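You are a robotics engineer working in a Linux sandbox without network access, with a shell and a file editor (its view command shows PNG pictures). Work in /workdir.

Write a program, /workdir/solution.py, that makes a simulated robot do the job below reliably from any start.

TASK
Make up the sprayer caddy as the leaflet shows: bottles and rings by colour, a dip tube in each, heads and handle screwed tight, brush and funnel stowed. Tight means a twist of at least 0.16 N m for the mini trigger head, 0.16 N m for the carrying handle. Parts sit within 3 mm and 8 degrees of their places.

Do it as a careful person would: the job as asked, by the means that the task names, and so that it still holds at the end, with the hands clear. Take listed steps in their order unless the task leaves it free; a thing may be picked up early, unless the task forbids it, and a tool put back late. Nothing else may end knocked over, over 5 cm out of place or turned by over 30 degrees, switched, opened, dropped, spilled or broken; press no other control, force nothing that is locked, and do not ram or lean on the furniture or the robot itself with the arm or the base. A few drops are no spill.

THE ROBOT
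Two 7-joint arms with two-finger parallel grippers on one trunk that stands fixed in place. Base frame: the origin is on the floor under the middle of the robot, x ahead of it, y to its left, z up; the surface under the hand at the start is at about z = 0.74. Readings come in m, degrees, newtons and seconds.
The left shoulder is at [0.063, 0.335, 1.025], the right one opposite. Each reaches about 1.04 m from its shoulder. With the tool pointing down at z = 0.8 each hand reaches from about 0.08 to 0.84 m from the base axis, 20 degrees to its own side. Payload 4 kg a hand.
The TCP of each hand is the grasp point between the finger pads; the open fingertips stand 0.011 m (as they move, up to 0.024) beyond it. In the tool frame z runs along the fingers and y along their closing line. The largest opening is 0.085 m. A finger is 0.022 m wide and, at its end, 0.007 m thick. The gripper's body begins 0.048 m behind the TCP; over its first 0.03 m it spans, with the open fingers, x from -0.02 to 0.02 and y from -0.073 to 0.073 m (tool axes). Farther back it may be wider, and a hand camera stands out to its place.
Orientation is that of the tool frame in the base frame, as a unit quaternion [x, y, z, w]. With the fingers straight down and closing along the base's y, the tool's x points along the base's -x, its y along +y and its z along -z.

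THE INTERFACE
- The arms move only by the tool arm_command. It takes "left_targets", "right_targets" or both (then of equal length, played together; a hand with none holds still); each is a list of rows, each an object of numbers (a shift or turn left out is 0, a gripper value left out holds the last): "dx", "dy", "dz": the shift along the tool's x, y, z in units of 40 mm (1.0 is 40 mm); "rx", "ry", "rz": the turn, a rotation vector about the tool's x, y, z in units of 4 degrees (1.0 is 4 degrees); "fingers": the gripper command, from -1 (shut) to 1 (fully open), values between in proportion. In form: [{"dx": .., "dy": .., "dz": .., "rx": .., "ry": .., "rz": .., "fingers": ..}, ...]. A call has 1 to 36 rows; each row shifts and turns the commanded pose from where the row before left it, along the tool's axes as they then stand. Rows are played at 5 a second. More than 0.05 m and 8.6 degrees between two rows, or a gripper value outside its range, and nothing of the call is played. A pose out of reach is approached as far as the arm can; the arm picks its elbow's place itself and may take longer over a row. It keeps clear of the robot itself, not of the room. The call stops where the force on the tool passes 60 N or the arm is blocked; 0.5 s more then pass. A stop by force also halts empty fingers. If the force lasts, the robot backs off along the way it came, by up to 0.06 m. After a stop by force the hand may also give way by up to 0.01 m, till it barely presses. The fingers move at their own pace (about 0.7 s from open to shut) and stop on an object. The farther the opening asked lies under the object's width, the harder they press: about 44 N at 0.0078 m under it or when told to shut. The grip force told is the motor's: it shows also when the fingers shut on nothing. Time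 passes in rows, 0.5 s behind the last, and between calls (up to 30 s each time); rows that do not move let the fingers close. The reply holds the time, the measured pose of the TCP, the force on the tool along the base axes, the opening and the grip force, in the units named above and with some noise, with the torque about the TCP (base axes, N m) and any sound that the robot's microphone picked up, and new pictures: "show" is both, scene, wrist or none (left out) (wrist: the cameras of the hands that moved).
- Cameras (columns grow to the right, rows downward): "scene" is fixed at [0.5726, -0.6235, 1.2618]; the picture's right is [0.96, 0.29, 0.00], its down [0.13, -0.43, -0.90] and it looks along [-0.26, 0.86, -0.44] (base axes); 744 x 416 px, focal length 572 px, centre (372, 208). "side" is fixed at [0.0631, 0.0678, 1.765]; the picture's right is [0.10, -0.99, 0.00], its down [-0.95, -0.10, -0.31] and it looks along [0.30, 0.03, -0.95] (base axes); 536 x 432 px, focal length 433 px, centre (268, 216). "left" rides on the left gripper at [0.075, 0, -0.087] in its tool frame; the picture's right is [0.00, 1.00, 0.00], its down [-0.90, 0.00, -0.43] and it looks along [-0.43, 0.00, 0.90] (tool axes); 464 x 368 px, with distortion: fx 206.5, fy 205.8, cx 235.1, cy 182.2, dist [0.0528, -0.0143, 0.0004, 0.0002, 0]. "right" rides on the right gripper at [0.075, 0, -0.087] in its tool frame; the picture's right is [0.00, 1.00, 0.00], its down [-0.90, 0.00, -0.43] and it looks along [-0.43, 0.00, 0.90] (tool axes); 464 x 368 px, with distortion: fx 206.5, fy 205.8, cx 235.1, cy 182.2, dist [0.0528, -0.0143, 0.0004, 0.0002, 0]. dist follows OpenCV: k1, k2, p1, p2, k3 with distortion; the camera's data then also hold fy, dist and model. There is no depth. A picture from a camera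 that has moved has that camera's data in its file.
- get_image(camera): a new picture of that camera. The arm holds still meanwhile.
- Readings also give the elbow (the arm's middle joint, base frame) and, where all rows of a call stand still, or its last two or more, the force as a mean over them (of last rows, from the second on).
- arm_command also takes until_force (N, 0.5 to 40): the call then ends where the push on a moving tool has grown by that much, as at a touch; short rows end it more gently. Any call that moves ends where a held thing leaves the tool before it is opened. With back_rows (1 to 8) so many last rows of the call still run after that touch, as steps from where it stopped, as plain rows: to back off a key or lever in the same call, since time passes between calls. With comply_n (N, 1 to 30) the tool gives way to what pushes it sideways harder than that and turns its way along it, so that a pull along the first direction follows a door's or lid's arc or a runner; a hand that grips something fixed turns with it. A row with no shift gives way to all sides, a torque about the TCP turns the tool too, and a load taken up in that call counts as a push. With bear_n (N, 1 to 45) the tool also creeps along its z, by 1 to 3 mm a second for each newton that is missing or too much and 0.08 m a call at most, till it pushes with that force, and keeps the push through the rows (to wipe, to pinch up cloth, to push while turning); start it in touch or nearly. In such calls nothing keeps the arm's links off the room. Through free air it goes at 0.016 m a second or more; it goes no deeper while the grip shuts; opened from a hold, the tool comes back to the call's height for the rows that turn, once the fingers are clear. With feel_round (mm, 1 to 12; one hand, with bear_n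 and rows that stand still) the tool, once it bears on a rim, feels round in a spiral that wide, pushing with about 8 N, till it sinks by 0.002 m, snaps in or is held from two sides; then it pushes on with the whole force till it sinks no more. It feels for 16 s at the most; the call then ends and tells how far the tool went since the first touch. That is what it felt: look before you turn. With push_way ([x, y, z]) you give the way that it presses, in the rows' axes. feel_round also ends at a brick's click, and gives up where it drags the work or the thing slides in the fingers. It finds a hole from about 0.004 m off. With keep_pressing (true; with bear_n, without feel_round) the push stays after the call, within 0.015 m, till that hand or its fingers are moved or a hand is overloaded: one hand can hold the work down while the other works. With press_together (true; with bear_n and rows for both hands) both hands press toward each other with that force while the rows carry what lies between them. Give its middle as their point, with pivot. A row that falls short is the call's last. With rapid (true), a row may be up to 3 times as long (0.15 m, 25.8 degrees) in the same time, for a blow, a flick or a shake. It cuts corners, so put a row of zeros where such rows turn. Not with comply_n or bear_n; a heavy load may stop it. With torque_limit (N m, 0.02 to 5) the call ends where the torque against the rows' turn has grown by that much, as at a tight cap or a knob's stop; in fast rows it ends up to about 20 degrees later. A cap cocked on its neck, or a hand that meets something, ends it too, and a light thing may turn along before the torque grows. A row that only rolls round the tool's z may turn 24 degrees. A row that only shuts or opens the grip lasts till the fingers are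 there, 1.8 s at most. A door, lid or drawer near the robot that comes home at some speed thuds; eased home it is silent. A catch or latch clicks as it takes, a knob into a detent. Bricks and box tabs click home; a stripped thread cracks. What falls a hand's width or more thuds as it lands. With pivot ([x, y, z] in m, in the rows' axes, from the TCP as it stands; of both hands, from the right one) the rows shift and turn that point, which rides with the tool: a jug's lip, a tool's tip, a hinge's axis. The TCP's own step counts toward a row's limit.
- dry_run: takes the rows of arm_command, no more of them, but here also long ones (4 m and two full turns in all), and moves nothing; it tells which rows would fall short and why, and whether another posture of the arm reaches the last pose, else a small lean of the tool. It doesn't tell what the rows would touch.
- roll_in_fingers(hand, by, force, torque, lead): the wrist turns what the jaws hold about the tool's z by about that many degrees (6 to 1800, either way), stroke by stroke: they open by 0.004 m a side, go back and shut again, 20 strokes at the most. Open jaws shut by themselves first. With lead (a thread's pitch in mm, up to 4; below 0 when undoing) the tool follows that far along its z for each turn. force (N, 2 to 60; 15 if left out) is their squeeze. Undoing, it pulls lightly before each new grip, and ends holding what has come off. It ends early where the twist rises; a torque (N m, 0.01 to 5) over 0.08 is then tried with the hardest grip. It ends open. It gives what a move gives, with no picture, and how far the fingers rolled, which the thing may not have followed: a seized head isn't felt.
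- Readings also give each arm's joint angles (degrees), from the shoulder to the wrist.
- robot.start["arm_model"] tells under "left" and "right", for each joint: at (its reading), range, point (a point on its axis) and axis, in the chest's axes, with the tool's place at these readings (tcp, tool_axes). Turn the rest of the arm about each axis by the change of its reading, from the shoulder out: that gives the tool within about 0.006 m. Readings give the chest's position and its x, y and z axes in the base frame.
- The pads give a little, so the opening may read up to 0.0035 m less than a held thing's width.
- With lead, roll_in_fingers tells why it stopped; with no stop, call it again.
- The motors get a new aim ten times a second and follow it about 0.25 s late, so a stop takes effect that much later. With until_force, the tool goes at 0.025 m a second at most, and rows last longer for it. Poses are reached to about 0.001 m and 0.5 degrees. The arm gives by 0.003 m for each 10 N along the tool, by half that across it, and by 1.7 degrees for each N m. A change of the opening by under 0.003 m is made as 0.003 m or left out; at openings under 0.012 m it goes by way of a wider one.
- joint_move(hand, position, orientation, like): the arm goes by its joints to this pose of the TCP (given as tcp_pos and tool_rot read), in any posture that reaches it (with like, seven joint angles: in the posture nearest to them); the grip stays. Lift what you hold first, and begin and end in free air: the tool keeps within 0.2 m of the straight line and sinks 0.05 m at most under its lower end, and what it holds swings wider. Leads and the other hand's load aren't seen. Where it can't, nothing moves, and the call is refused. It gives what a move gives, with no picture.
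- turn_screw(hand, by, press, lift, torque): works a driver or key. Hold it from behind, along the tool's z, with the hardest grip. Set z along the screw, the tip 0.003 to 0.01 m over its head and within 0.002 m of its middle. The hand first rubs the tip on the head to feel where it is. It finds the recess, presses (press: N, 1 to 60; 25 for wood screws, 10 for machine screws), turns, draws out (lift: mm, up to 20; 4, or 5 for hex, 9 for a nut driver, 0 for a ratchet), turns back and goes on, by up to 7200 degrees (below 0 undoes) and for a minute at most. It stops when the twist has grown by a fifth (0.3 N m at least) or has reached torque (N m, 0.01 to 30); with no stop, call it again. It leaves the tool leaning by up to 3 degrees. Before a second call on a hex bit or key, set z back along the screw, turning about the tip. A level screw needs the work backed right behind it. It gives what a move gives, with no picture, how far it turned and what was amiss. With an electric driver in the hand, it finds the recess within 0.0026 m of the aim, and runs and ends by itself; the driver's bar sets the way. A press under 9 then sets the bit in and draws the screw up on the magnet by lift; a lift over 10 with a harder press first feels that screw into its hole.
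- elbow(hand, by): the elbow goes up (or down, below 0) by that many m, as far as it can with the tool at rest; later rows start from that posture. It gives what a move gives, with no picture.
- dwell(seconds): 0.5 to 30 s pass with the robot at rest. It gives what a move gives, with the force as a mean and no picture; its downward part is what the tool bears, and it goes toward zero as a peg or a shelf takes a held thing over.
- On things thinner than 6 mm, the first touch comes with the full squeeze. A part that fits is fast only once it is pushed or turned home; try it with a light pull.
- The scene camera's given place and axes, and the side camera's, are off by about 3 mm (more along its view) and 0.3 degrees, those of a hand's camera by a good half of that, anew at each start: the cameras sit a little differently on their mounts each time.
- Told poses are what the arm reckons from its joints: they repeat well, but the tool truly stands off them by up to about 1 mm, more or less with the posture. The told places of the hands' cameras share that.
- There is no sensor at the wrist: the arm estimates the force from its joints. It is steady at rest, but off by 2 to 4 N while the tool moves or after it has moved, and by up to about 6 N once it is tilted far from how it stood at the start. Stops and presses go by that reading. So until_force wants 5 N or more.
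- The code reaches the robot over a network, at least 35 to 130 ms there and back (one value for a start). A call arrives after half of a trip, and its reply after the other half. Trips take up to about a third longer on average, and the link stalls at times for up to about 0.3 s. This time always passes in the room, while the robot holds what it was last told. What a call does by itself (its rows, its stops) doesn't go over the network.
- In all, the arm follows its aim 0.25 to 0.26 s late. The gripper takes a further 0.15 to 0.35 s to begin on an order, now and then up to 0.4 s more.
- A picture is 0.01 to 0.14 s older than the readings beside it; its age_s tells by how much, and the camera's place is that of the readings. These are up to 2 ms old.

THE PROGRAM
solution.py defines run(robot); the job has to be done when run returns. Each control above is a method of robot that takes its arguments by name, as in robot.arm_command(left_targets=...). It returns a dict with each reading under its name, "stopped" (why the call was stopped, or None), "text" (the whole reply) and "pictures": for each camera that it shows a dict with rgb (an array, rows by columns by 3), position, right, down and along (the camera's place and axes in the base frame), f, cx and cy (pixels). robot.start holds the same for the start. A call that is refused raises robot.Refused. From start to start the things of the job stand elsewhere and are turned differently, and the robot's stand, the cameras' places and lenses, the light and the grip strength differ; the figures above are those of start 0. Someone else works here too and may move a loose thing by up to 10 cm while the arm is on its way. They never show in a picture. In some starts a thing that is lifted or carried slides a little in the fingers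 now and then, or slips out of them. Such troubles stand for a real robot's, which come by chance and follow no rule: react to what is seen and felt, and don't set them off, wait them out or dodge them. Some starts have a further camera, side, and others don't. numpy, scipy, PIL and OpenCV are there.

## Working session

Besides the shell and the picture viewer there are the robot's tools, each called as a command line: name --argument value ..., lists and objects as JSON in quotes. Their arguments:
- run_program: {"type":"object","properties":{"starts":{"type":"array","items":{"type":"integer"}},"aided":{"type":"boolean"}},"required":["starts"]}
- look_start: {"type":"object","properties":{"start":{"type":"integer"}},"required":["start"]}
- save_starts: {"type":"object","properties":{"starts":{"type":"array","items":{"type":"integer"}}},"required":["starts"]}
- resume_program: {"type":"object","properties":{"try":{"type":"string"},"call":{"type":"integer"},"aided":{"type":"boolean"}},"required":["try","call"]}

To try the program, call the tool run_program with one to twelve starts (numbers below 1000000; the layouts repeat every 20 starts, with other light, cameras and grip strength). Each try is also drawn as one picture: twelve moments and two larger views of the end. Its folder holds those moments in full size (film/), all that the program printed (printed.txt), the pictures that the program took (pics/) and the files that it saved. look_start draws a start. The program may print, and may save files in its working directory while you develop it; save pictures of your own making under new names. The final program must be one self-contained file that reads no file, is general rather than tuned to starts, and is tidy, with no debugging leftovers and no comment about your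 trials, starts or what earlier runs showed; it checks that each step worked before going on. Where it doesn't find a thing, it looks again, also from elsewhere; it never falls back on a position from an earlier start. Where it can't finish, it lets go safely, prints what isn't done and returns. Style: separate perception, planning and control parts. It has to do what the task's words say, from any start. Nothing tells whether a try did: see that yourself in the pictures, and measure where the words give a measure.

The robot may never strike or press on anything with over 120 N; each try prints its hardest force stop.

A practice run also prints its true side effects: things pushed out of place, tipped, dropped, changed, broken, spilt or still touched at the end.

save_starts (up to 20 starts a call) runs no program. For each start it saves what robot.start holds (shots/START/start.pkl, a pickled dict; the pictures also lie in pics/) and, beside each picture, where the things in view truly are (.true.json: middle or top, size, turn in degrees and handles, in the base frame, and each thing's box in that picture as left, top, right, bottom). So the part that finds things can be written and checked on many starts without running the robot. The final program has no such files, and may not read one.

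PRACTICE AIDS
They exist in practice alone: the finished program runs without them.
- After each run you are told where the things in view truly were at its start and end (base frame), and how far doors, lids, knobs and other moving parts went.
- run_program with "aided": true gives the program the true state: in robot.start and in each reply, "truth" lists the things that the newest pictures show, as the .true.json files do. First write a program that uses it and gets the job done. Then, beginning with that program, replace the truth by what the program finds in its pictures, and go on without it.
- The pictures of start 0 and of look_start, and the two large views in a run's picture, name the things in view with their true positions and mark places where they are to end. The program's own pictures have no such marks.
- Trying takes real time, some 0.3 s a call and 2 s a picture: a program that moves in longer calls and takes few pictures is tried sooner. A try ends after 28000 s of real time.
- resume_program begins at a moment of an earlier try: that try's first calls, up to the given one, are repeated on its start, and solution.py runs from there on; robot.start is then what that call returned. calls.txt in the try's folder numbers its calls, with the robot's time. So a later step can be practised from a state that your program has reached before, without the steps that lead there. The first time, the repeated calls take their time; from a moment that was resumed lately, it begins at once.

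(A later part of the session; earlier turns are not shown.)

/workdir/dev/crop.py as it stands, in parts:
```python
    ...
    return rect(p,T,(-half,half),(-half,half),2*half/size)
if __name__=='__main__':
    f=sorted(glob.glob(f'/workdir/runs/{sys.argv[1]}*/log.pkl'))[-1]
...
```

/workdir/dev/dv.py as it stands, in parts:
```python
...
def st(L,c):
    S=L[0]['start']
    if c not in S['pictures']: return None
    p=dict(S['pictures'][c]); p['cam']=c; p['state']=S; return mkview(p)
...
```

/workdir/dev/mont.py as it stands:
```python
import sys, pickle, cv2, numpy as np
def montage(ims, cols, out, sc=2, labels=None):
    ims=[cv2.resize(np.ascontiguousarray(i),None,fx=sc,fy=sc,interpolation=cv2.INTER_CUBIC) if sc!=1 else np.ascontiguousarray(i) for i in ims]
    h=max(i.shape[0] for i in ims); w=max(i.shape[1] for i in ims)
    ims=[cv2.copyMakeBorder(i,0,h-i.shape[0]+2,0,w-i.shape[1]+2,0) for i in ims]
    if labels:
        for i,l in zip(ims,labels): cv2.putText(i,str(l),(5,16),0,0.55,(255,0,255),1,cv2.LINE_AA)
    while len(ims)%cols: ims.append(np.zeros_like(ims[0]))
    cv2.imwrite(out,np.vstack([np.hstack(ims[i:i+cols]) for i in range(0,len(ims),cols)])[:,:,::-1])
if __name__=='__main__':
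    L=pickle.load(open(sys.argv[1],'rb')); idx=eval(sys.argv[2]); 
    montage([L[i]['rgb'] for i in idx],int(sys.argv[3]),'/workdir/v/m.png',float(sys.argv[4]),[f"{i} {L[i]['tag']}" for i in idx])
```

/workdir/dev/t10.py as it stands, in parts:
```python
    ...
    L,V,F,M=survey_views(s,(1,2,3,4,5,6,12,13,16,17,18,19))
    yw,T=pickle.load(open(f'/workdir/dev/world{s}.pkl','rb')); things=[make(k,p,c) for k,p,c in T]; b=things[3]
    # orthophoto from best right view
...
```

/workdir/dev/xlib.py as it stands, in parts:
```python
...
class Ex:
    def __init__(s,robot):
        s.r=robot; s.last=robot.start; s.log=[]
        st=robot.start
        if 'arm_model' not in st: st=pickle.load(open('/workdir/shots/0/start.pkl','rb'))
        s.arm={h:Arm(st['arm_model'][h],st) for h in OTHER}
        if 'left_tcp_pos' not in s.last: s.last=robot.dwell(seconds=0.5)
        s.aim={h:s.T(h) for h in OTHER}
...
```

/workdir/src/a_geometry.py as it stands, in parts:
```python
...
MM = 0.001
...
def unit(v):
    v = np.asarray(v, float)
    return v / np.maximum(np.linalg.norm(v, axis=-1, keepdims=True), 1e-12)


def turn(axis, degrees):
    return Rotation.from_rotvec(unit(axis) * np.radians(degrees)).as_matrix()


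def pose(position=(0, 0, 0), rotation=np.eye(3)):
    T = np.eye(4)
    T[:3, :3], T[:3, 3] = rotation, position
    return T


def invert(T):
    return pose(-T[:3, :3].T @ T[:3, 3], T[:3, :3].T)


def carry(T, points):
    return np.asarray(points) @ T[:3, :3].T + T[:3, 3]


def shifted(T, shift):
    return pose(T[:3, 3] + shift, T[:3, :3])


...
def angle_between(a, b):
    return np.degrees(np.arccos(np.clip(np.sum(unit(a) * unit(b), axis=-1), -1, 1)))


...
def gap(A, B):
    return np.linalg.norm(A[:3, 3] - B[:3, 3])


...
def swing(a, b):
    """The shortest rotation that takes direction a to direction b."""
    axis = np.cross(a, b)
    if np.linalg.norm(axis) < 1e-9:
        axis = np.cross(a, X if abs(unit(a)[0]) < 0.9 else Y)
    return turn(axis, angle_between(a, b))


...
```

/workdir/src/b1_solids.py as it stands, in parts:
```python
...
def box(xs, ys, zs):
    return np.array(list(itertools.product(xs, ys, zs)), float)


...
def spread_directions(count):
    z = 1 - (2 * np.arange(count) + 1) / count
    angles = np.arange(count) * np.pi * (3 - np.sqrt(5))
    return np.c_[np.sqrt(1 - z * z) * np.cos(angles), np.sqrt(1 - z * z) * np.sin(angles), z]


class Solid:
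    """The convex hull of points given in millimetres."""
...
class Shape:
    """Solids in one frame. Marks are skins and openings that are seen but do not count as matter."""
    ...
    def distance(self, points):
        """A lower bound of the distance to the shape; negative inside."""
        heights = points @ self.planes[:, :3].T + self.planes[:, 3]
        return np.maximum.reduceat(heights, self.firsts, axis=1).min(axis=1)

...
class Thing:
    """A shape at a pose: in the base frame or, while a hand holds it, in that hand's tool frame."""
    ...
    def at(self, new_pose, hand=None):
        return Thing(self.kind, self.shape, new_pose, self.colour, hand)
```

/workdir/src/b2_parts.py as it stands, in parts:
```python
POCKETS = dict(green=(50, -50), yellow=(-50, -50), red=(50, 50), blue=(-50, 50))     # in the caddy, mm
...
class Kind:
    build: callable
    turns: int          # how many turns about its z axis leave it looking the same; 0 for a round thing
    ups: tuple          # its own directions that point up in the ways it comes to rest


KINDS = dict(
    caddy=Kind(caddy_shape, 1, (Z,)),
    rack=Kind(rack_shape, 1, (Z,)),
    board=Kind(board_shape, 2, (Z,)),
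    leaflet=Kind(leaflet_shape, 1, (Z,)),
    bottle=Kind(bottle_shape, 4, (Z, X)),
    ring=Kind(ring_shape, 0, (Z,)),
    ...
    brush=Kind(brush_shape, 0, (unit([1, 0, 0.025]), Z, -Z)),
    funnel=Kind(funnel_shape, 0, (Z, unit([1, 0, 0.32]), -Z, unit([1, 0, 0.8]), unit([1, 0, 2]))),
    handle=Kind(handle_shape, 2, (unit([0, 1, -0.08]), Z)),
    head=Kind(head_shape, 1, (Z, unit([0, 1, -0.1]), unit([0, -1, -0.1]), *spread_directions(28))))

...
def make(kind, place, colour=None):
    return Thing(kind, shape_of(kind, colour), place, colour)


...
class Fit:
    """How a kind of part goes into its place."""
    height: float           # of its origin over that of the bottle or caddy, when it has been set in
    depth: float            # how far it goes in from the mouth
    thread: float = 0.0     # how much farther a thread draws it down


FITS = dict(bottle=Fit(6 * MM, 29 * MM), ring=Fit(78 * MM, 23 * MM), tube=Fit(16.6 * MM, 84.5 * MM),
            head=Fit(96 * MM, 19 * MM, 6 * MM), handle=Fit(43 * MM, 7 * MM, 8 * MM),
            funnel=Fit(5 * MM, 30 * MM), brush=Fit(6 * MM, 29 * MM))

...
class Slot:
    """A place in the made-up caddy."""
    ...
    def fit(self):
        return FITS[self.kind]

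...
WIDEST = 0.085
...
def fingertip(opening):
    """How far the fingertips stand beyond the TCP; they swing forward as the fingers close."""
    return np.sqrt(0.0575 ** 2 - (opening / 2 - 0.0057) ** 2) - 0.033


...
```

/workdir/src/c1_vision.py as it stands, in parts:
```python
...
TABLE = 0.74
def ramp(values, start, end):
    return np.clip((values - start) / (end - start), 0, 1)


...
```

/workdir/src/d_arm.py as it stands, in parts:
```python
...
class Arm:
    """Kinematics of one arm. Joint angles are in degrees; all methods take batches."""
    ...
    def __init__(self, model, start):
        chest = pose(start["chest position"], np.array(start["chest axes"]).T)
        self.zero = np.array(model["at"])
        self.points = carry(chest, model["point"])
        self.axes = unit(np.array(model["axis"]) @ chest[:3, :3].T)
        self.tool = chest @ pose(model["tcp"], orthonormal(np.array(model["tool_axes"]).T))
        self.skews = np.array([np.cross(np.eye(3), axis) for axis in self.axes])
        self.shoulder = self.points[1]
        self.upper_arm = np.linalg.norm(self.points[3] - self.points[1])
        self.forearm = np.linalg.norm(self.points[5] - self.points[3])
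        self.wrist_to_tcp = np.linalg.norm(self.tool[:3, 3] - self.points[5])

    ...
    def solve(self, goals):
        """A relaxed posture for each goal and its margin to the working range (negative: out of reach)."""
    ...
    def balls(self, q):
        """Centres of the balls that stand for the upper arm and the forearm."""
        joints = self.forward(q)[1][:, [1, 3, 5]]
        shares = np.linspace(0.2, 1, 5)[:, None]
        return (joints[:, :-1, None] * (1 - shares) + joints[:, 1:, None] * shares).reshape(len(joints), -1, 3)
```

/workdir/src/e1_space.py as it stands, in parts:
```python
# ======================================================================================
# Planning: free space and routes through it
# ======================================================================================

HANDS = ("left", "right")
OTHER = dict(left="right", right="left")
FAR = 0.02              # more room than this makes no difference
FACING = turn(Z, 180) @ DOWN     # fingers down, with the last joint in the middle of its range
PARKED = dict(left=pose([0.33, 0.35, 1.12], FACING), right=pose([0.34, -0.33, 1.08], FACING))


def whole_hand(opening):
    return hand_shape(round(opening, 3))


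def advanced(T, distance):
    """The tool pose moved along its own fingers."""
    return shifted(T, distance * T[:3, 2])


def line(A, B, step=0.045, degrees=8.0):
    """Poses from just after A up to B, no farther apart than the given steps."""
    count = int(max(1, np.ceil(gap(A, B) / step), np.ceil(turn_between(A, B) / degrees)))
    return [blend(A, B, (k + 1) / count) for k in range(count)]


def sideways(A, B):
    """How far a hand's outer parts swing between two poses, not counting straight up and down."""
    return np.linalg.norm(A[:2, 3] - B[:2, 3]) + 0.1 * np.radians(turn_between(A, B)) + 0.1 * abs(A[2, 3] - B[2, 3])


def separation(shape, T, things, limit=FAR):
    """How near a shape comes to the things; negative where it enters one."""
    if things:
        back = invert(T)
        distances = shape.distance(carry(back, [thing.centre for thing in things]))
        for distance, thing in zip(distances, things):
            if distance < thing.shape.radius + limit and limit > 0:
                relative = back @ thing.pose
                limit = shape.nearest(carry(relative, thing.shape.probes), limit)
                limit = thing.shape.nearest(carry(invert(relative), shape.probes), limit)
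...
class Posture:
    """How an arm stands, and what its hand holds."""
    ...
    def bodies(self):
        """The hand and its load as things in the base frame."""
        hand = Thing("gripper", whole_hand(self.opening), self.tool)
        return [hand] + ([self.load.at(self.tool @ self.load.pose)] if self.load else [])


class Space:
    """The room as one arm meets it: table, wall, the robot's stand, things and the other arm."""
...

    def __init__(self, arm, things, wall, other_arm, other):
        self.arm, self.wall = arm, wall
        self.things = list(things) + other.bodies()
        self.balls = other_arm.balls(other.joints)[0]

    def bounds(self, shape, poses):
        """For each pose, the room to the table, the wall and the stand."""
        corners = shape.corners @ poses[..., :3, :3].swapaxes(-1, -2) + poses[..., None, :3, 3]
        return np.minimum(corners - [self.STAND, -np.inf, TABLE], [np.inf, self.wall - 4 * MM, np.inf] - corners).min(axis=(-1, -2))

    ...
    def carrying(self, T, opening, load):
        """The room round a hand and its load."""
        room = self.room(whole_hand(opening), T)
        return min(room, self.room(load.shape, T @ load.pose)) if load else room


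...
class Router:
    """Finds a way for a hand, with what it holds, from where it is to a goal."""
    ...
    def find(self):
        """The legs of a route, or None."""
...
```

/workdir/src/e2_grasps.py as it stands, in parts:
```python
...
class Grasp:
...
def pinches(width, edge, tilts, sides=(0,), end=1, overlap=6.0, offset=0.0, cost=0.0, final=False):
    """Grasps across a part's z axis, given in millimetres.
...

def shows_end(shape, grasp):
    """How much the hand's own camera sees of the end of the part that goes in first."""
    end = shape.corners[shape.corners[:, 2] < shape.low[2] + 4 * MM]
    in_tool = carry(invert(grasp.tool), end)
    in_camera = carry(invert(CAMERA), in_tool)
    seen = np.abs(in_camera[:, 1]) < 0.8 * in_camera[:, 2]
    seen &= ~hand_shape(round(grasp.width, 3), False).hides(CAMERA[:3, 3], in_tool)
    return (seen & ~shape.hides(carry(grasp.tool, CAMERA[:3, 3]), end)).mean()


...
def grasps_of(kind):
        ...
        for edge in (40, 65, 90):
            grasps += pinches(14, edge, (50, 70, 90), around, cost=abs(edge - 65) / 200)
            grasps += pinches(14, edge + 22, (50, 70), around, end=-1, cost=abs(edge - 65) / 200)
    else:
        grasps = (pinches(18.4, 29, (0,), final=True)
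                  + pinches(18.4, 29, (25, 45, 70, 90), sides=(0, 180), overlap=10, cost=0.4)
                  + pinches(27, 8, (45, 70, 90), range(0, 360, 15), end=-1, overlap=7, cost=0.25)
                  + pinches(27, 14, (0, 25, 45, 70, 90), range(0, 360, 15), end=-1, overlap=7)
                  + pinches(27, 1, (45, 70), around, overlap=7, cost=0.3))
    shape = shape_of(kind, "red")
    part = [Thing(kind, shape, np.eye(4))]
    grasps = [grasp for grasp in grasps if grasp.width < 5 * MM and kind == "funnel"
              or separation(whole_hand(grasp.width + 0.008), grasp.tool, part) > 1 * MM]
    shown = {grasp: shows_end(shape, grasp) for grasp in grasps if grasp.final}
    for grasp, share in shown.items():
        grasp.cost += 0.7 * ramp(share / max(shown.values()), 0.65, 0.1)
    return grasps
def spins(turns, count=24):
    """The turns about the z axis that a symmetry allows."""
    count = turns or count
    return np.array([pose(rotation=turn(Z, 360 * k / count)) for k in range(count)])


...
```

View /workdir/v/m2.png

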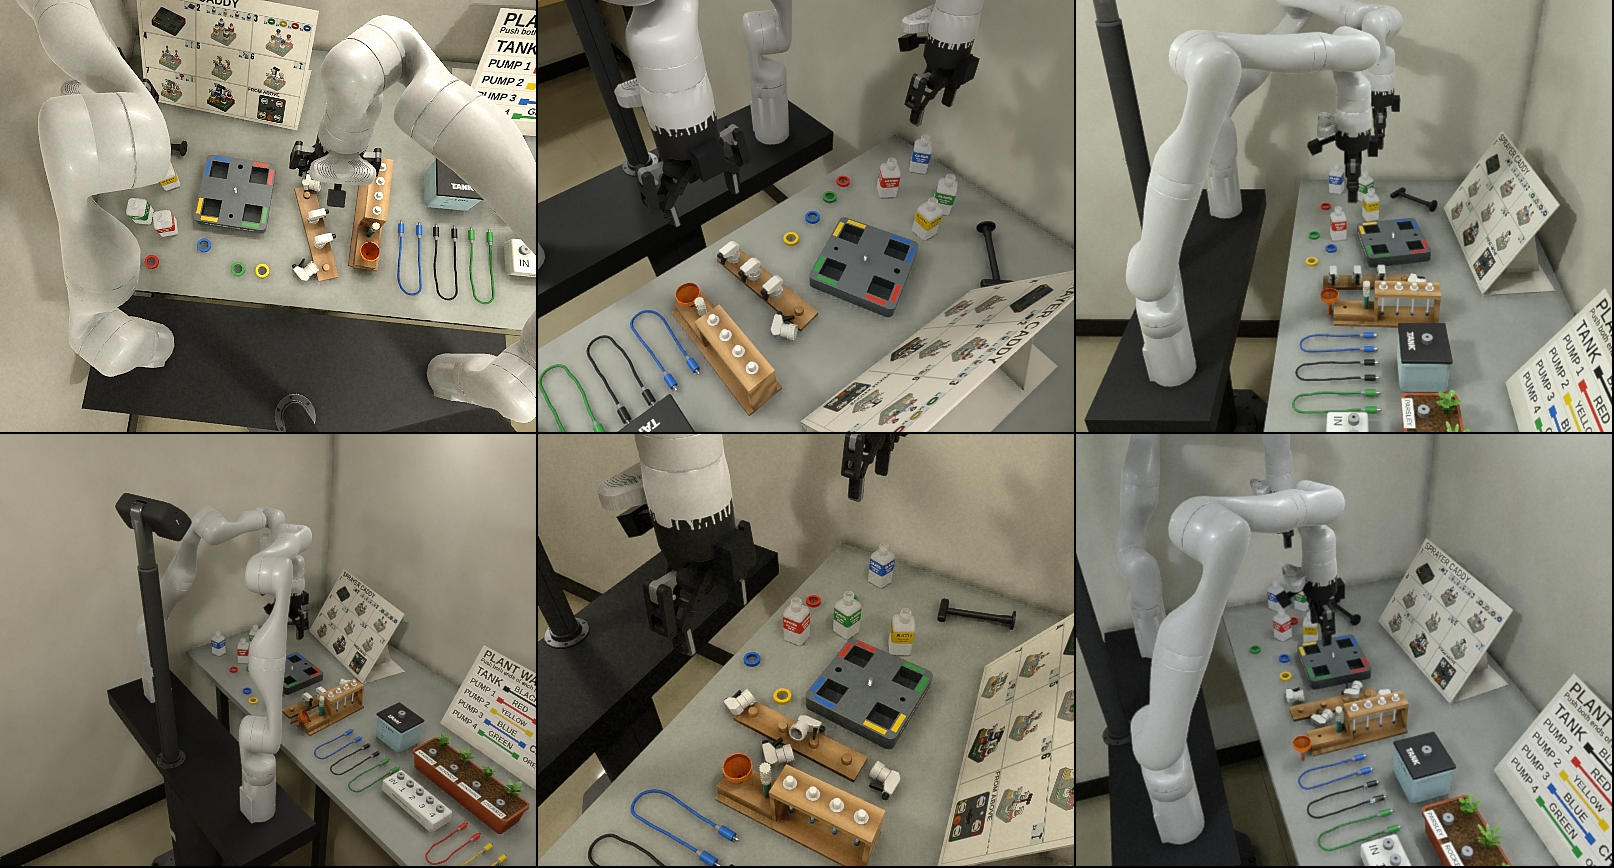

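```bash
cd /workdir; cp -r src /workdir/dev/src_old1; python3 - <<'E'
import re
p='/workdir/src/e2_grasps.py'; s=open(p).read()
head=s[:s.index('# ======================================================================================\n# Planning: bringing')]
head=head.replace('''def shows_end(shape, grasp):''','''def clamps(width, middle, closing, overlap=4.0, cost=0.0):
    """Grasps from both sides (y) of a part, closing along its x or z through a point, given in millimetres."""
    grasps = []
    for side, lean, flip in itertools.product((1, -1), (0, 20, -20, 40, -40), (1, -1)):
        approach = turn(closing, lean) @ (side * Y)
        tcp = (np.array(middle) + overlap * approach) * MM - fingertip(width * MM) * approach
        axes = np.array([np.cross(flip * closing, approach), flip * closing, approach]).T
        grasps.append(Grasp(pose(tcp, axes), width * MM, cost + abs(lean) / 200, False))
    return grasps


def shows_end(shape, grasp):''')
head=head.replace('''                  + pinches(27, 1, (45, 70), around, overlap=7, cost=0.3))''','''                  + pinches(27, 11, (70, 90), range(0, 360, 15), end=-1, overlap=3, cost=0.35)
                  + pinches(27, 1, (45, 70), around, overlap=7, cost=0.3)
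                  + clamps(45.8, (2, 0, 22.9), Z, cost=0.3) + clamps(49.5, (9.8, 0, 38), X, cost=0.5))''')
open(p,'w').write(head.rstrip('\n')+'\n')
open('/workdir/src/e3_plan.py','w').write('''# ======================================================================================
# Planning: bringing a part from where it is to where it belongs
# ======================================================================================

BACK_OFF = 0.045        # how far from a grasp the open hand stands before it goes in
HOVER = 0.006           # how far over its slot's mouth a part is lined up
TIGHTENING = dict(left=1, right=-1)     # the way the last joint goes while it tightens a thread
MEETING_POINTS = np.array([[0.46, 0.03, 1.01], [0.52, 0.0, 1.03], [0.44, -0.04, 1.04]])


@dataclass(eq=False)
class Stop:
    """A hand at a resting part, to take it or to leave it there."""
    hand: str
    grasp: Grasp
    place: np.ndarray           # the part's pose
    cost: float
    opening: float = None       # of the hand while it comes or goes empty
    rise: float = None          # the part moves straight up or down by this much
    way: np.ndarray = None      # and above that, by this vector from or to the open
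    in_slot: bool = False

    @property
    def tool(self):
        return self.place @ self.grasp.tool

    @property
    def backed_off(self):
        return advanced(self.tool, -BACK_OFF)

    @property
    def lifted(self):
        return shifted(self.tool, self.rise * Z)

    @property
    def clear(self):
        return shifted(self.lifted, self.way)


@dataclass(eq=False)
class Meeting:
    """One hand passing a part to the other."""
    taker: str
    grasp: Grasp                # the taker's
    place: np.ndarray           # the part's pose
    cost: float


@dataclass
class Plan:
    """How a whole way to the slot begins: the grip, and where the part goes from there."""
    cost: float = np.inf
    start: Stop = None
    step: object = None         # a Stop or a Meeting


def cheapest(options, default=None):
    return min(options, key=lambda option: option.cost, default=default)


@lru_cache(maxsize=4096)
def side_by_side(kind, held, grasp):
    """The ways in which a second hand can take its grasp while the first has the part, with their costs."""
    found = []
    giver, taker = (whole_hand(g.width + 0.014) for g in (held, grasp))
    for spin in spins(KINDS[kind].turns, 12):
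        tool = spin @ grasp.tool
        room = FAR if angle_between(tool[:3, 2], held.tool[:3, 2]) > 60 else 0
        for giver_back, taker_back in ((0, 0), (0, 0.02), (0.02, 0), (0, BACK_OFF), (BACK_OFF, 0)):
            other = Thing("gripper", giver, advanced(held.tool, -giver_back))
            room = separation(taker, advanced(tool, -taker_back), [other], room)
        if room > 4 * MM:
            found.append((0.5 * ramp(room, 0.012, 0.004), Grasp(tool, grasp.width, grasp.cost, grasp.final)))
    return sorted(found, key=lambda entry: entry[0])


class Planner:
    """Chooses hands and grasps for one part: straight to its slot, by a handover, or by setting it down on the way."""

    HANDOVER_COST, SET_DOWN_COST = 1.2, 1.8

    def __init__(self, arms, things, wall, joints, part, least_room=1.5 * MM):
        self.arms, self.wall, self.joints, self.part, self.least_room = arms, wall, joints, part, least_room
        self.things = [thing for thing in things if thing is not part and not thing.hand]
        self.nodes = list(itertools.product(HANDS, grasps_of(part.kind)))
        self.spaces = {hand: Space(arms[hand], self.things, wall, arms[OTHER[hand]].trunk) for hand in HANDS}
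        self.meetings = {}

    def complete(self, stop, rise, ways):
        """Checks the stop for room and works out how the hand comes and goes; False if there is too little."""
        space, grasp, tool = self.spaces[stop.hand], stop.grasp, stop.tool
        rooms = []
        for play in (0.007, 0.004):
            shape = whole_hand(grasp.width + 2 * play)
            room = space.room(shape, tool)
            if room > self.least_room:
                room = min([room] + [space.room(shape, advanced(tool, -BACK_OFF * k / 3)) for k in (1, 2, 3)])
            rooms.append((min(room, 3 * MM) + play / 4, room, grasp.width + 2 * play))
            if room > 3 * MM:
                break
        _, room, stop.opening = max(rooms)
        if room < self.least_room:
            return False
        stop.rise = rise
        room = min([room] + [space.room(whole_hand(grasp.width), T) for T in line(tool, stop.lifted, 0.015)])
        load = self.part.at(invert(grasp.tool))
        for stop.way in ways if room > self.least_room else ():
            way_room = min(space.carrying(T, grasp.width, load) for T in line(stop.lifted, stop.clear, 0.01))
            if way_room > self.least_room and space.arm.solve(stop.clear)[1][0] > 1:
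                stop.cost += 0.6 * ramp(min(room, way_room), 5 * MM, 0) + 0.15 * (stop.opening < grasp.width + 0.01)
                return True
        return False

    def stops(self, nodes, places, rise, ways=(0.02 * Z,), preference=None):
        """For each (hand, grasp) that can work at one of the places, its best stop."""
        found = {}
        for hand in HANDS:
            arm, space = self.arms[hand], self.spaces[hand]
            options = [Stop(hand, grasp, place, grasp.cost) for owner, grasp in nodes if owner == hand for place in places]
            options = [stop for stop in options if stop.tool[2, 2] < 0.1
                       and space.bounds(whole_hand(stop.grasp.width + 0.008), stop.tool) > self.least_room]
            if not options:
                continue
            tools = np.array([[stop.tool, stop.backed_off, shifted(stop.tool, (rise + 0.02) * Z)] for stop in options])
            q, margins = arm.solve(tools)
            elbow_room = space.elbow_room(q).reshape(-1, 3).min(axis=1)
            q, margins = q.reshape(-1, 3, 7), margins.reshape(-1, 3).min(axis=1)
            good = (margins > 1) & (elbow_room > 0.012) & (np.ptp(q, axis=1).max(axis=1) < 60)
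            costs = 0.4 * ramp(margins, 14, 0) + 0.2 * (1 + tools[:, 0, 2, 2]) + 0.3 * ramp(elbow_room, 0.035, 0.012)
            costs += preference(hand, q[:, 0], tools[:, 0]) if preference else np.abs(q[:, 0, 6] - self.joints[hand][6]) / 1200
            for k in np.flatnonzero(good)[np.argsort(costs[good])]:
                stop, node = options[k], (hand, options[k].grasp)
                stop.cost += costs[k]
                rivals = found.get(node, [])
                if len(rivals) < 3 and all(stop.cost < rival.cost - 0.1 for rival in rivals) and self.complete(stop, rise, ways):
                    found[node] = rivals + [stop]
        return {node: cheapest(stops) for node, stops in found.items()}

    def picks(self, nodes, place):
        """The stops at which the part can be taken from a place and lifted free of what it rests in."""
        heights = np.arange(0.012, 0.13, 0.004)
        free = (h for h in heights if separation(self.part.shape, shifted(place, h * Z), self.things) > 4 * MM)
        return self.stops(nodes, place @ spins(KINDS[self.part.kind].turns), next(free, heights[-1]) + 4 * MM)

    def fittings(self, slot, seat, nodes):
        """The stops at which the part can go into its slot."""
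        ways = [0.02 * Z]
        if slot.fit.slide:
            ways = [0.07 * Z, 0.07 * seat[:3, 1] * np.sign(slot.spot[1]) + 0.01 * Z]

        def room_to_tighten(hand, q, _):
            return 0.3 * np.abs(q[:, 6] + 130 * TIGHTENING[hand]) / 300

        ends = self.stops([node for node in nodes if node[1].final],
                          shifted(seat, slot.fit.slide * Z) @ spins(4 if slot.kind == "bottle" else 0),
                          slot.fit.depth - slot.fit.slide + HOVER, ways, room_to_tighten if slot.fit.thread else None)
        for stop in ends.values():
            stop.in_slot = True
        return ends

    def meeting(self, giver, held, grasp):
        """Where in the air the other hand can take the part over with the grasp; None if nowhere."""
        taker, best = OTHER[giver], None
        for tightness, turned_grasp in side_by_side(self.part.kind, held, grasp)[:4]:
            grasps = {giver: held, taker: turned_grasp}
            across = unit(grasps["right"].tool[:3, 2] - grasps["left"].tool[:3, 2])
            middle = (held.tool[:3, 3] + turned_grasp.tool[:3, 3]) / 2
            turns = [turn(Z, yaw) @ turn(X, lean) @ turn(Y, roll) @ swing(across, Y)
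                     for yaw in (0, -25, 25) for lean in (0, -20, 20) for roll in range(0, 360, 20)]
            places = np.array([pose(point - R @ middle, R) for R in turns for point in MEETING_POINTS
                               if max(R[2] @ g.tool[:3, 2] for g in grasps.values()) < 0.1]).reshape(-1, 4, 4)
            if not len(places):
                continue
            costs, postures = np.full(len(places), tightness), {}
            for hand, g in grasps.items():
                postures[hand], margins = self.arms[hand].solve(places @ g.tool)
                costs += 0.3 * ramp(margins, 30, 8) + 0.15 * (1 + (places @ g.tool)[:, 2, 2]) + 99 * (margins < 8)
                costs += np.abs(postures[hand][:, 6] - self.joints[hand][6]) / 2000
            for k in np.argsort(costs)[:12]:
                if costs[k] < (best.cost if best else 9) and self.can_meet(places[k], grasps, {h: postures[h][k] for h in HANDS}):
                    best = Meeting(taker, turned_grasp, places[k], costs[k])
                    break
        return best

    def can_meet(self, place, grasps, postures):
        for hand, other in OTHER.items():
            arm, tool = self.arms[hand], place @ grasps[hand].tool
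            space = Space(arm, self.things, self.wall, self.arms[other].balls(postures[other])[0])
            tools = [tool, advanced(tool, -BACK_OFF - 0.02)]
            q, margins = arm.solve(tools)
            if (margins.min() < 4 or space.elbow_room(q).min() < FAR
                    or min(space.room(whole_hand(grasps[hand].width + 0.014), T) for T in tools) < FAR):
                return False
        return separation(self.part.shape, place, self.things) >= FAR

    def connect(self, starts, ends):
        """The cheapest way from a start to an end, both given by (hand, grasp), with one handover at most."""
        best = cheapest((Plan(starts[node].cost + ends[node].cost, starts[node], ends[node])
                         for node in starts if node in ends), Plan())
        pairs = [(start.cost + end.cost + self.HANDOVER_COST, start, end)
                 for start, end in itertools.product(starts.values(), ends.values()) if start.hand != end.hand]
        for cost, start, end in sorted(pairs, key=lambda pair: pair[0])[:80]:
            if cost < best.cost - 0.3:
                key = start.hand, start.grasp, end.grasp
                if key not in self.meetings:
                    self.meetings[key] = self.meeting(*key)
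                if self.meetings[key] and cost + self.meetings[key].cost < best.cost:
                    best = Plan(cost + self.meetings[key].cost, start, self.meetings[key])
        return best

    def from_rest(self, place, ends):
        """The picks at a place, and the best plan that begins with one of them."""
        starts = self.picks(list(ends), place)
        if cheapest((Plan(starts[node].cost + ends[node].cost) for node in starts), Plan()).cost > self.HANDOVER_COST + 0.3:
            starts |= self.picks([node for node in self.nodes if node not in ends], place)
        return starts, self.connect(starts, ends)

    def free_spots(self, count):
        """Points on the table with much room round them, the roomiest first."""
        spots = box(np.arange(0.37, 0.66, 0.015), np.arange(-0.1, self.wall - 0.08, 0.015), [TABLE])
        room = np.minimum(0.1, self.wall - 0.04 - spots[:, 1])
        for thing, height in itertools.product(self.things, (0.01, 0.1)):
            room = np.minimum(room, thing.shape.distance(carry(invert(thing.pose), spots + height * Z)))
        room -= 0.05 * np.linalg.norm(spots[:, :2] - [0.45, 0.15], axis=1)
        chosen = []
        for spot in spots[np.argsort(-room)]:
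            if len(chosen) < count and all(np.linalg.norm(spot - other) > 0.07 for other in chosen):
                chosen.append(spot)
        return chosen

    def set_downs(self, nodes):
        """Stops at which the part can be left on the table, grouped by spot and by the way it rests there."""
        kind, shape = KINDS[self.part.kind], self.part.shape
        for spot, up in itertools.product(self.free_spots(3), kind.ups[:kind.steady]):
            places = []
            for yaw, spin in itertools.product(range(0, 360, 30), spins(1 if up[2] > 0.99 else kind.turns, 2)):
                R = turn(Z, yaw) @ swing(up, Z) @ spin[:3, :3]
                places.append(pose(spot - [*(R @ shape.centre)[:2], (shape.corners @ R[2]).min()], R))
            places = [place for place in places if separation(shape, place, self.things) > 0.015]
            yield self.stops(nodes, places, 0.015)

    def detour(self, starts, ends):
        """The cheapest plan that sets the part down and takes it up anew."""
        best = Plan()
        nodes = sorted(starts, key=lambda node: starts[node].cost)[:12]
        for stops in self.set_downs(nodes):
            first = cheapest((Plan(starts[node].cost + stop.cost + self.SET_DOWN_COST, starts[node], stop)
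                              for node, stop in stops.items()), Plan())
            if first.cost < best.cost - 0.6:
                first.cost += self.from_rest(first.step.place, ends)[1].cost
                best = cheapest([best, first])
        return best

    def plan(self, slot, seat, held=None, detours=True):
        """The plan for a resting part, or for one that is held with a grasp."""
        if held:
            node = self.part.hand, held
            starts = {node: Stop(*node, None, 0.0)}
            best = self.connect(starts, self.fittings(slot, seat, [node]))
            if best.cost < held.cost + self.HANDOVER_COST:
                return best
            ends = self.fittings(slot, seat, self.nodes)
            best = cheapest([best, self.connect(starts, ends)])
        else:
            ends = self.fittings(slot, seat, self.nodes)
            starts, best = self.from_rest(self.part.pose, ends)
        if detours and ends and best.cost > self.HANDOVER_COST + self.SET_DOWN_COST + 0.5:
            best = cheapest([best, self.detour(starts, ends)])
        return best
''')
p='/workdir/src/b2_parts.py'; s=open(p).read()
s=s.replace('''    ups: tuple          # its own directions that point up in the ways it comes to rest
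''','''    ups: tuple          # its own directions that point up in the ways it comes to rest
    steady: int = 1     # how many of these, from the first on, are fit for setting it down
''')
s=s.replace("bottle=Kind(bottle_shape, 4, (Z, X))","bottle=Kind(bottle_shape, 4, (Z, X), 2)")
s=s.replace("funnel=Kind(funnel_shape, 0, (Z, unit([1, 0, 0.32]), -Z, unit([1, 0, 0.8]), unit([1, 0, 2])))","funnel=Kind(funnel_shape, 0, (unit([1, 0, 0.32]), -Z, Z, unit([1, 0, 0.8]), unit([1, 0, 2])), 2)")
s=s.replace("handle=Kind(handle_shape, 2, (unit([0, 1, -0.08]), Z))","handle=Kind(handle_shape, 2, (Z, unit([0, 1, -0.08])), 2)")
s=s.replace("(Z, unit([0, 1, -0.1]), unit([0, -1, -0.1]), *spread_directions(28))))","(Z, unit([0, 1, -0.1]), unit([0, -1, -0.1]), *spread_directions(28)), 3))")
s=s.replace('''    thread: float = 0.0     # how much farther a thread draws it down
''','''    thread: float = 0.0     # how much farther a thread draws it down
    slide: float = 0.0      # the last of the way, which it slides by itself where a hand has no room
''')
s=s.replace("funnel=Fit(5 * MM, 30 * MM), brush=Fit(6 * MM, 29 * MM))","funnel=Fit(5 * MM, 30 * MM, slide=10 * MM), brush=Fit(6 * MM, 29 * MM, slide=12 * MM))")
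open(p,'w').write(s)
p='/workdir/src/d_arm.py'; s=open(p).read()
s=s.replace("        self.shoulder = self.points[1]\n","        self.shoulder = self.points[1]\n        self.trunk = self.shoulder + np.outer([-0.2, -0.1, 0.0, 0.08], Z)     # balls that stay wherever the arm goes\n")
s=s.replace('''"""Centres of the balls that stand for the upper arm and the forearm."""''','''"""Centres of the balls that stand for the upper arm and the forearm."""''')
open(p,'w').write(s)
p='/workdir/src/e1_space.py'; s=open(p).read()
s=s.replace('''    def __init__(self, arm, things, wall, other_arm, other):
        self.arm, self.wall = arm, wall
        self.things = list(things) + other.bodies()
        self.balls = other_arm.balls(other.joints)[0]
''','''    def __init__(self, arm, things, wall, other_balls):
        self.arm, self.things, self.wall, self.balls = arm, list(things), wall, other_balls
''')
s=s.replace('''        return np.minimum(corners - [self.STAND, -np.inf, TABLE], [np.inf, self.wall - 4 * MM, np.inf] - corners).min(axis=(-1, -2))''','''        low, high = [self.STAND, -np.inf, TABLE - 1.5 * MM], [np.inf, self.wall - 4 * MM, np.inf]
        return np.minimum(corners - low, high - corners).min(axis=(-1, -2))''')
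s=s.replace('''PARKED = dict(left=pose([0.33, 0.35, 1.12], FACING), right=pose([0.34, -0.33, 1.08], FACING))''','''PARKING = dict(left=[pose([0.33, 0.35, 1.12], FACING), pose([0.6, 0.37, 1.16], FACING)],
               right=[pose([0.32, -0.38, 1.1], FACING)])''')
open(p,'w').write(s)
E
cat > dev/t8.py <<'E'
from dv import *
def settle(t):
    low=carry(t.pose,t.shape.corners)[:,2].min()
    if low<TABLE or (t.kind!='head' and low<TABLE+.003): t.pose=shifted(t.pose,(TABLE-low)*Z)
    return t
def world(s):
    yw,T=pickle.load(open(f'/workdir/dev/world{s}.pkl','rb')); things=[settle(make(k,p,c)) for k,p,c in T]; S=load(s)[0]['start']
    rack=things[2]
    things.append(Thing('fixture',Shape([Solid(box((60,450),(-300,-70),(0,125))),Solid(box((330,600),(-500,-170),(0,300)))]),rack.pose))
    return yw,things,{h:Arm(S['arm_model'][h],S) for h in HANDS}
DBG={}
def desc(st):
    T=st.place@st.grasp.tool; return f"{angle_between(T[:3,2],-Z):.0f}°w{st.grasp.width/MM:.0f}"
def sim(s,routes=True,kinds=None):
    yw,things,arms=world(s); caddy=things[0]; out=[]
    P={h:Posture(arms[h].solve(PARKING[h][0])[0][0],PARKING[h][0],WIDEST) for h in HANDS}; nj=[0,0]
    def space(h,other=None):
        o=other or P[OTHER[h]]; return Space(arms[h],[t for t in things if not t.hand]+o.bodies(),yw,np.vstack([arms[OTHER[h]].balls(o.joints)[0],arms[OTHER[h]].trunk]))
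    def go(h,goal,what):
        if routes:
            sp=space(h); r=Router(sp,P[h],goal).find()
            if r is None: out.append(f'NOROUTE({what})'); sp.things=[t.at(t.pose) for t in sp.things]; DBG.setdefault('r',[]).append((sp,Posture(P[h].joints,P[h].tool,P[h].opening,P[h].load and P[h].load.at(P[h].load.pose,h)),goal))
            else: nj[any(l.joints is not None for l in r)]+=1
        setp(h,goal)
    def setp(h,goal): P[h].tool=goal; P[h].joints=arms[h].solve(goal)[0][0]
    def park(h,goals):
        o=OTHER[h]; sc=[]
        for T in PARKING[h]:
            sp=Space(arms[o],Posture(None,T,WIDEST).bodies(),9,arms[h].balls(arms[h].solve(T)[0])[0])
            G=list(goals)+[shifted(g,.08*Z) for g in goals]
            sc.append(min(sp.elbow_room(arms[o].solve(G)[0]).min(),min(sp.room(whole_hand(WIDEST),g) for g in G),.019))
        T=PARKING[h][np.argmax(sc)]
        if gap(P[h].tool,T)>.001: go(h,T,'park')
    slots=[Slot(k,c) for k in('bottle','ring','tube','head') for c in POCKETS]+[Slot(k) for k in('handle','funnel','brush')]; used=set(); bottles={}
    J=lambda:{h:P[h].joints for h in HANDS}
    for kind in FITS:
      todo=[x for x in slots if x.kind==kind]; t0=time.time(); out.append(f'| {kind}')
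      while todo:
        opts=[]
        for det in (False,True):
         for slot in todo if kind in('bottle','ring') else todo[:1]:
          seat=(bottles[slot.pocket].pose@pose([0,0,slot.fit.height]) if kind in('ring','tube','head') else caddy.pose@pose([*slot.spot,slot.fit.height]))
          for part in [t for t in things if t.kind==kind and t.colour==slot.colour and t not in used]:
            if kinds and kind not in kinds: opts.append((0,slot,seat,part,None)); break
            pl=Planner(arms,things,yw,J(),part); plan=pl.plan(slot,seat,detours=det)
            opts.append((plan.cost,slot,seat,part,plan)); 
            if plan.cost<(2.4 if kind=='head' else 0.8): break
          if opts[-1][0]<0.8: break
         if min(o[0] for o in opts)<3.5: break
        c,slot,seat,part,plan=min(opts,key=lambda o:o[0]); todo.remove(slot); used.add(part)
        if plan is None: pass
        elif plan.start is None:
            pl=Planner(arms,[t.at(t.pose) for t in things if t is not part],yw,J(),part.at(part.pose)); DBG[kind]=pl,slot,seat; out.append(f'NOPLAN({len(pl.picks(pl.nodes,part.pose))},{len(pl.fittings(slot,seat,pl.nodes))})')
        else:
          txt=f'{c:.1f}'
          for _ in range(3):
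            a=plan.start; h=a.hand; park(OTHER[h],[a.backed_off]); P[h].opening=a.opening; go(h,a.backed_off,'pick'); setp(h,a.clear); P[h].opening=a.grasp.width
            part.hand=h; part.pose=invert(a.grasp.tool); P[h].load=part; g=a.grasp; txt+=f'{h[0]}{desc(a)}'
            for _ in range(3):
                b=Planner(arms,things,yw,J(),part).plan(slot,seat,g).step
                if not isinstance(b,Meeting): break
                park(b.taker,[b.place@g.tool]); go(h,b.place@g.tool,'give'); P[b.taker].opening=b.grasp.width+.014; go(b.taker,advanced(b.place@b.grasp.tool,-BACK_OFF),'take'); setp(b.taker,b.place@b.grasp.tool)
                P[h].load=None; P[h].opening=g.width+.014; setp(h,advanced(P[h].tool,-BACK_OFF-.02)); g=b.grasp; part.hand=b.taker; part.pose=invert(g.tool); P[b.taker].load=part; P[b.taker].opening=g.width; park(h,[P[b.taker].tool]); h=b.taker; txt+=f'>{h[0]}'
            if b is None: txt+='LOST'; P[h].load=None; break
            park(OTHER[h],[b.clear]); go(h,b.clear,'place'); setp(h,b.backed_off); P[h].opening=b.opening; P[h].load=None; txt+='' if b.way[2]>.015 else 's'
            if b.in_slot:
                seat=shifted(b.place,-slot.fit.slide*Z)
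                if kind in('funnel','brush'): txt+='='+desc(b)
                break
            part.hand=None; part.pose=b.place; txt+=f'_DOWN{b.place[:2,3].round(2)}{b.place[2,2]:.0f}_'; plan=Planner(arms,things,yw,J(),part).plan(slot,seat)
            if plan.start is None: txt+='LOST'; break
          out.append(txt)
        part.hand=None; part.pose=shifted(seat,-slot.fit.thread*Z)
        if kind=='bottle': bottles[slot.pocket]=part
        if kind=='head': part.pose=pose(part.pose[:3,3],caddy.pose[:3,:3]@turn(Z,180*(slot.spot[0]<0)))
        if kind=='handle': part.pose=pose(part.pose[:3,3],caddy.pose[:3,:3])
      if kinds and kind not in kinds: out.pop()
      else: out.append(f't{time.time()-t0:.0f}')
    print(s,' '.join(out),nj,flush=True)
if __name__=='__main__':
    for s in eval(sys.argv[1]): sim(s,kinds=sys.argv[2].split(',') if len(sys.argv)>2 else None)
E
cd dev; (timeout 560 python3 t8.py "range(0,20,2)" ring,head,handle,funnel,brush > /tmp/a.txt 2>&1 &  timeout 560 python3 t8.py "range(1,20,2)" ring,head,handle,funnel,brush > /tmp/b.txt 2>&1; wait); cat /tmp/a.txt /tmp/b.txt
```

```text
0 | ring 0.0r0°w33 0.0r0°w33 NOROUTE(park) NOROUTE(pick) NOROUTE(place) 0.2r10°w33 NOROUTE(place) 0.2r10°w33 t8 | head 1.5l12°w27>r 0.1r0°w18 NOROUTE(park) 0.1r1°w18 1.7r24°w27>l t5 | handle 1.5l17°w14>r t2 | funnel 0.6l0°w5=0°w5 t1 | brush 0.3r0°w15=0°w15 t5 [27, 8]
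2 | ring 0.0r0°w33 0.0r0°w33 NOROUTE(park) NOROUTE(place) 0.2r10°w33 0.1l0°w33 t6 | head 0.0r1°w18 0.1r0°w18 1.7r7°w27>l 0.0l0°w18 t3 | handle 2.7l4°w14_DOWN[0.37 0.16]1_l0°w16 t6 | funnel 0.7l3°w5=0°w5 t1 | brush 0.3l0°w15=0°w15 t3 [22, 7]
4 | ring 0.2l10°w33 0.1l0°w33 NOROUTE(park) NOROUTE(place) 0.2r10°w33 0.0r0°w33 t6 | head 1.8r2°w27>l 2.1r23°w27>l 2.1r14°w50>l 1.6r9°w27>l t6 | handle 2.7l6°w14_DOWN[0.37 0.29]1_l0°w16 t4 | funnel 0.6l1°w5=0°w5 t1 | brush 0.3r0°w15=0°w15 t4 [32, 8]
6 | ring NOROUTE(park) NOROUTE(place) 0.0r0°w33 0.0r0°w33 NOROUTE(pick) NOROUTE(place) 0.0r0°w33 0.0r0°w33 t9 | head 1.7r2°w27>l 2.3l11°w50>r 2.2l20°w50>r 0.1r0°w18 t5 | handle 1.4l4°w14>r t1 | funnel 0.6l0°w5=0°w5 t2 | brush 0.3r0°w15=0°w15 t4 [25, 11]
8 | ring NOROUTE(place) 0.0r0°w33 0.1l0°w33 NOROUTE(park) NOROUTE(place) 0.0r0°w33 0.1r0°w33 t6 | head 1.9l18°w27>r 2.2r2°w50>l 1.7r7°w27>l 0.0l0°w18 t4 | handle 1.5l17°w14>r t3 | funnel 0.6r4°w5=0°w5 t1 | brush 0.3l0°w15=0°w15 t4 [27, 12]
10 | ring 0.0l0°w33 0.0r0°w33 0.0l0°w33 0.0l0°w33 t4 | head 1.6r14°w27>l 0.0l1°w18 4.3r33°w46_DOWN[0.41 0.07]-0_r6°w27>l 4.5l9°w46_DOWN[0.4  0.06]-0_r14°w27>l t21 | handle NOPLAN(0,4) t1 | funnel 0.6r4°w5=0°w5 t2 | brush 0.3l0°w15=0°w15 t3 [32, 8]
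12 | ring 0.0r0°w33 0.0r0°w33 0.0r0°w33 0.0r0°w33 t4 | head 1.8r18°w27>l 2.0r7°w50>l 0.0l0°w18 2.5l22°w50>r t4 | handle 1.4l5°w14>r t1 | funnel NOROUTE(place) 0.6l0°w5=0°w5 t2 | brush 0.3r0°w15=0°w15 t4 [29, 8]
14 | ring 0.0r0°w33 0.2l0°w33 NOROUTE(park) NOROUTE(place) 0.0r0°w33 0.1l0°w33 t6 | head 2.1l14°w50>r 1.8r15°w27>l 0.0l0°w18 1.6r3°w27>l t4 | handle 1.4l5°w14>r t1 | funnel 0.6l0°w5=0°w5 t2 | brush 0.3l0°w15=0°w15 t3 [25, 13]
16 | ring NOROUTE(park) NOROUTE(place) 0.0r0°w33 0.1l0°w33 0.2l10°w33 0.2l10°w33 t6 | head 0.0r1°w18 1.8r8°w27>l 1.6r7°w27>l 2.2r15°w27>l t5 | handle 3.2l17°w14_DOWN[0.35 0.09]-0_r5°w14>l t9 | funnel 0.6r1°w5=0°w5 t2 | brush 0.3l0°w15=0°w15 t3 [29, 14]
18 | ring 0.0r0°w33 0.0r0°w33 NOROUTE(pick) NOROUTE(park) NOROUTE(place) 0.0r0°w33 0.1l0°w33 t7 | head 1.6l8°w27>r 1.8r5°w27>l NOPLAN(0,4) NOROUTE(place) NOROUTE(park) NOROUTE(give) 4.7r2°w46_DOWN[0.38 0.36]-0_r6°w50>l t12 | handle 1.6l23°w14>r t1 | funnel NOROUTE(place) 0.6l0°w5=0°w5 t2 | brush 0.3l0°w15=0°w15 t5 [24, 10]
1 | ring NOROUTE(park) NOROUTE(place) 0.0r0°w33 0.1r0°w33 NOROUTE(pick) NOROUTE(park) NOROUTE(place) 0.2r10°w33 0.2l10°w33 t10 | head 0.0r0°w18 0.1l1°w18 2.0r7°w50>l 0.0l0°w18 t3 | handle 2.5l6°w14_DOWN[0.37 0.36]1_l0°w16 t5 | funnel 0.6r0°w5=0°w5 t1 | brush 0.3l0°w15=0°w15 t3 [24, 8]
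3 | ring NOROUTE(park) NOROUTE(place) 0.0r0°w33 0.0r0°w33 NOROUTE(park) NOROUTE(place) 0.0r0°w33 0.2l10°w33 t7 | head 1.7r6°w27>l 0.0l1°w18 0.0l1°w18 2.0r17°w27>l t3 | handle 2.0l3°w14>r t2 | funnel 2.0l36°w44>r=0°w5 t4 | brush 0.3l0°w15=0°w15 t3 [25, 14]
5 | ring NOROUTE(park) NOROUTE(place) 0.0r0°w33 0.0l0°w33 0.0l0°w33 0.1l0°w33 t6 | head 1.7r4°w27>l 2.0r7°w50>l 2.0r8°w27>l NOPLAN(0,2) t4 | handle 1.5l15°w14>r t2 | funnel NOROUTE(place) 0.6l0°w5=0°w5 t2 | brush 0.3r0°w15=0°w15 t4 [26, 11]
7 | ring 0.0r0°w33 0.0l0°w33 NOROUTE(place) 0.0r0°w33 0.2l10°w33 t4 | head 1.7r11°w27>l 1.7r1°w27>l 1.8r15°w27>l 0.0l1°w18 t4 | handle NOROUTE(give) 3.5l17°w14_DOWN[0.35 0.14]-0_r5°w14>l t7 | funnel 0.6l0°w5=0°w5 t1 | brush 0.3l0°w15=0°w15 t3 [32, 11]
9 | ring 0.0r0°w33 0.1l0°w33 NOROUTE(park) NOROUTE(place) 0.0r0°w33 0.0r0°w33 t7 | head 1.9r14°w27>l 1.7r30°w27>l 1.7l8°w27>r 2.0l7°w50>r t6 | handle 1.4l15°w14>r t1 | funnel 0.6l0°w5=0°w5 t2 | brush 0.3r0°w15=0°w15 t4 [27, 16]
11 | ring 0.0l0°w33 0.0r0°w33 NOROUTE(park) NOROUTE(place) 0.0r0°w33 0.0l0°w33 t6 | head 1.5r12°w27>l 1.6l8°w27>r 2.1r15°w50>l 0.0l0°w18 t5 | handle NOROUTE(place) 1.6l3°w14>r t4 | funnel 0.6l2°w5=0°w5 t2 | brush 0.3l0°w15=0°w15 t3 [28, 9]
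13 | ring NOROUTE(place) 0.0r0°w33 0.0l0°w33 NOROUTE(park) NOROUTE(place) 0.0r0°w33 0.0r0°w33 t7 | head 0.1l0°w18 2.0r6°w50>l 2.2r24°w27>l 4.5r10°w46_DOWN[0.38 0.36]-0_l16°w27>r t9 | handle 1.4l6°w14>r t2 | funnel 0.6r1°w5=0°w5 t2 | brush 0.3l0°w15=0°w15 t5 [37, 9]
15 | ring NOROUTE(park) NOROUTE(place) 0.0r0°w33 0.0r0°w33 0.0r0°w33 0.0r0°w33 t6 | head 2.0r7°w50>l 1.9l16°w27>r 1.7r56°w27>l 1.9r16°w27>l t6 | handle 1.5l15°w14>r t1 | funnel 0.6l0°w5=0°w5 t2 | brush 0.3r0°w15=0°w15 t4 [30, 10]
17 | ring 0.0r0°w33 0.0l0°w33 0.2l0°w33 0.0l0°w33 t4 | head 1.7r8°w27>l 0.0l0°w18 1.7r8°w27>l 4.4r10°w46_DOWN[0.44 0.23]-0_r6°w27>l t9 | handle 1.4r29°w14>l t2 | funnel 0.6l3°w5=0°w5 t1 | brush 0.3l0°w15=0°w15 t3 [33, 11]
19 | ring NOROUTE(place) 0.0r0°w33 0.2l10°w33 NOROUTE(park) NOROUTE(place) 0.1r0°w33 0.2l10°w33 t7 | head 0.0r0°w18 0.1l0°w18 1.7r5°w27>l 0.0l1°w18 t3 | handle 2.6l5°w14_DOWN[0.45 0.41]1_l0°w16 t4 | funnel 1.9r18°w44>l=0°w5 t4 | brush 0.3l0°w15=0°w15 t3 [25, 12]
```

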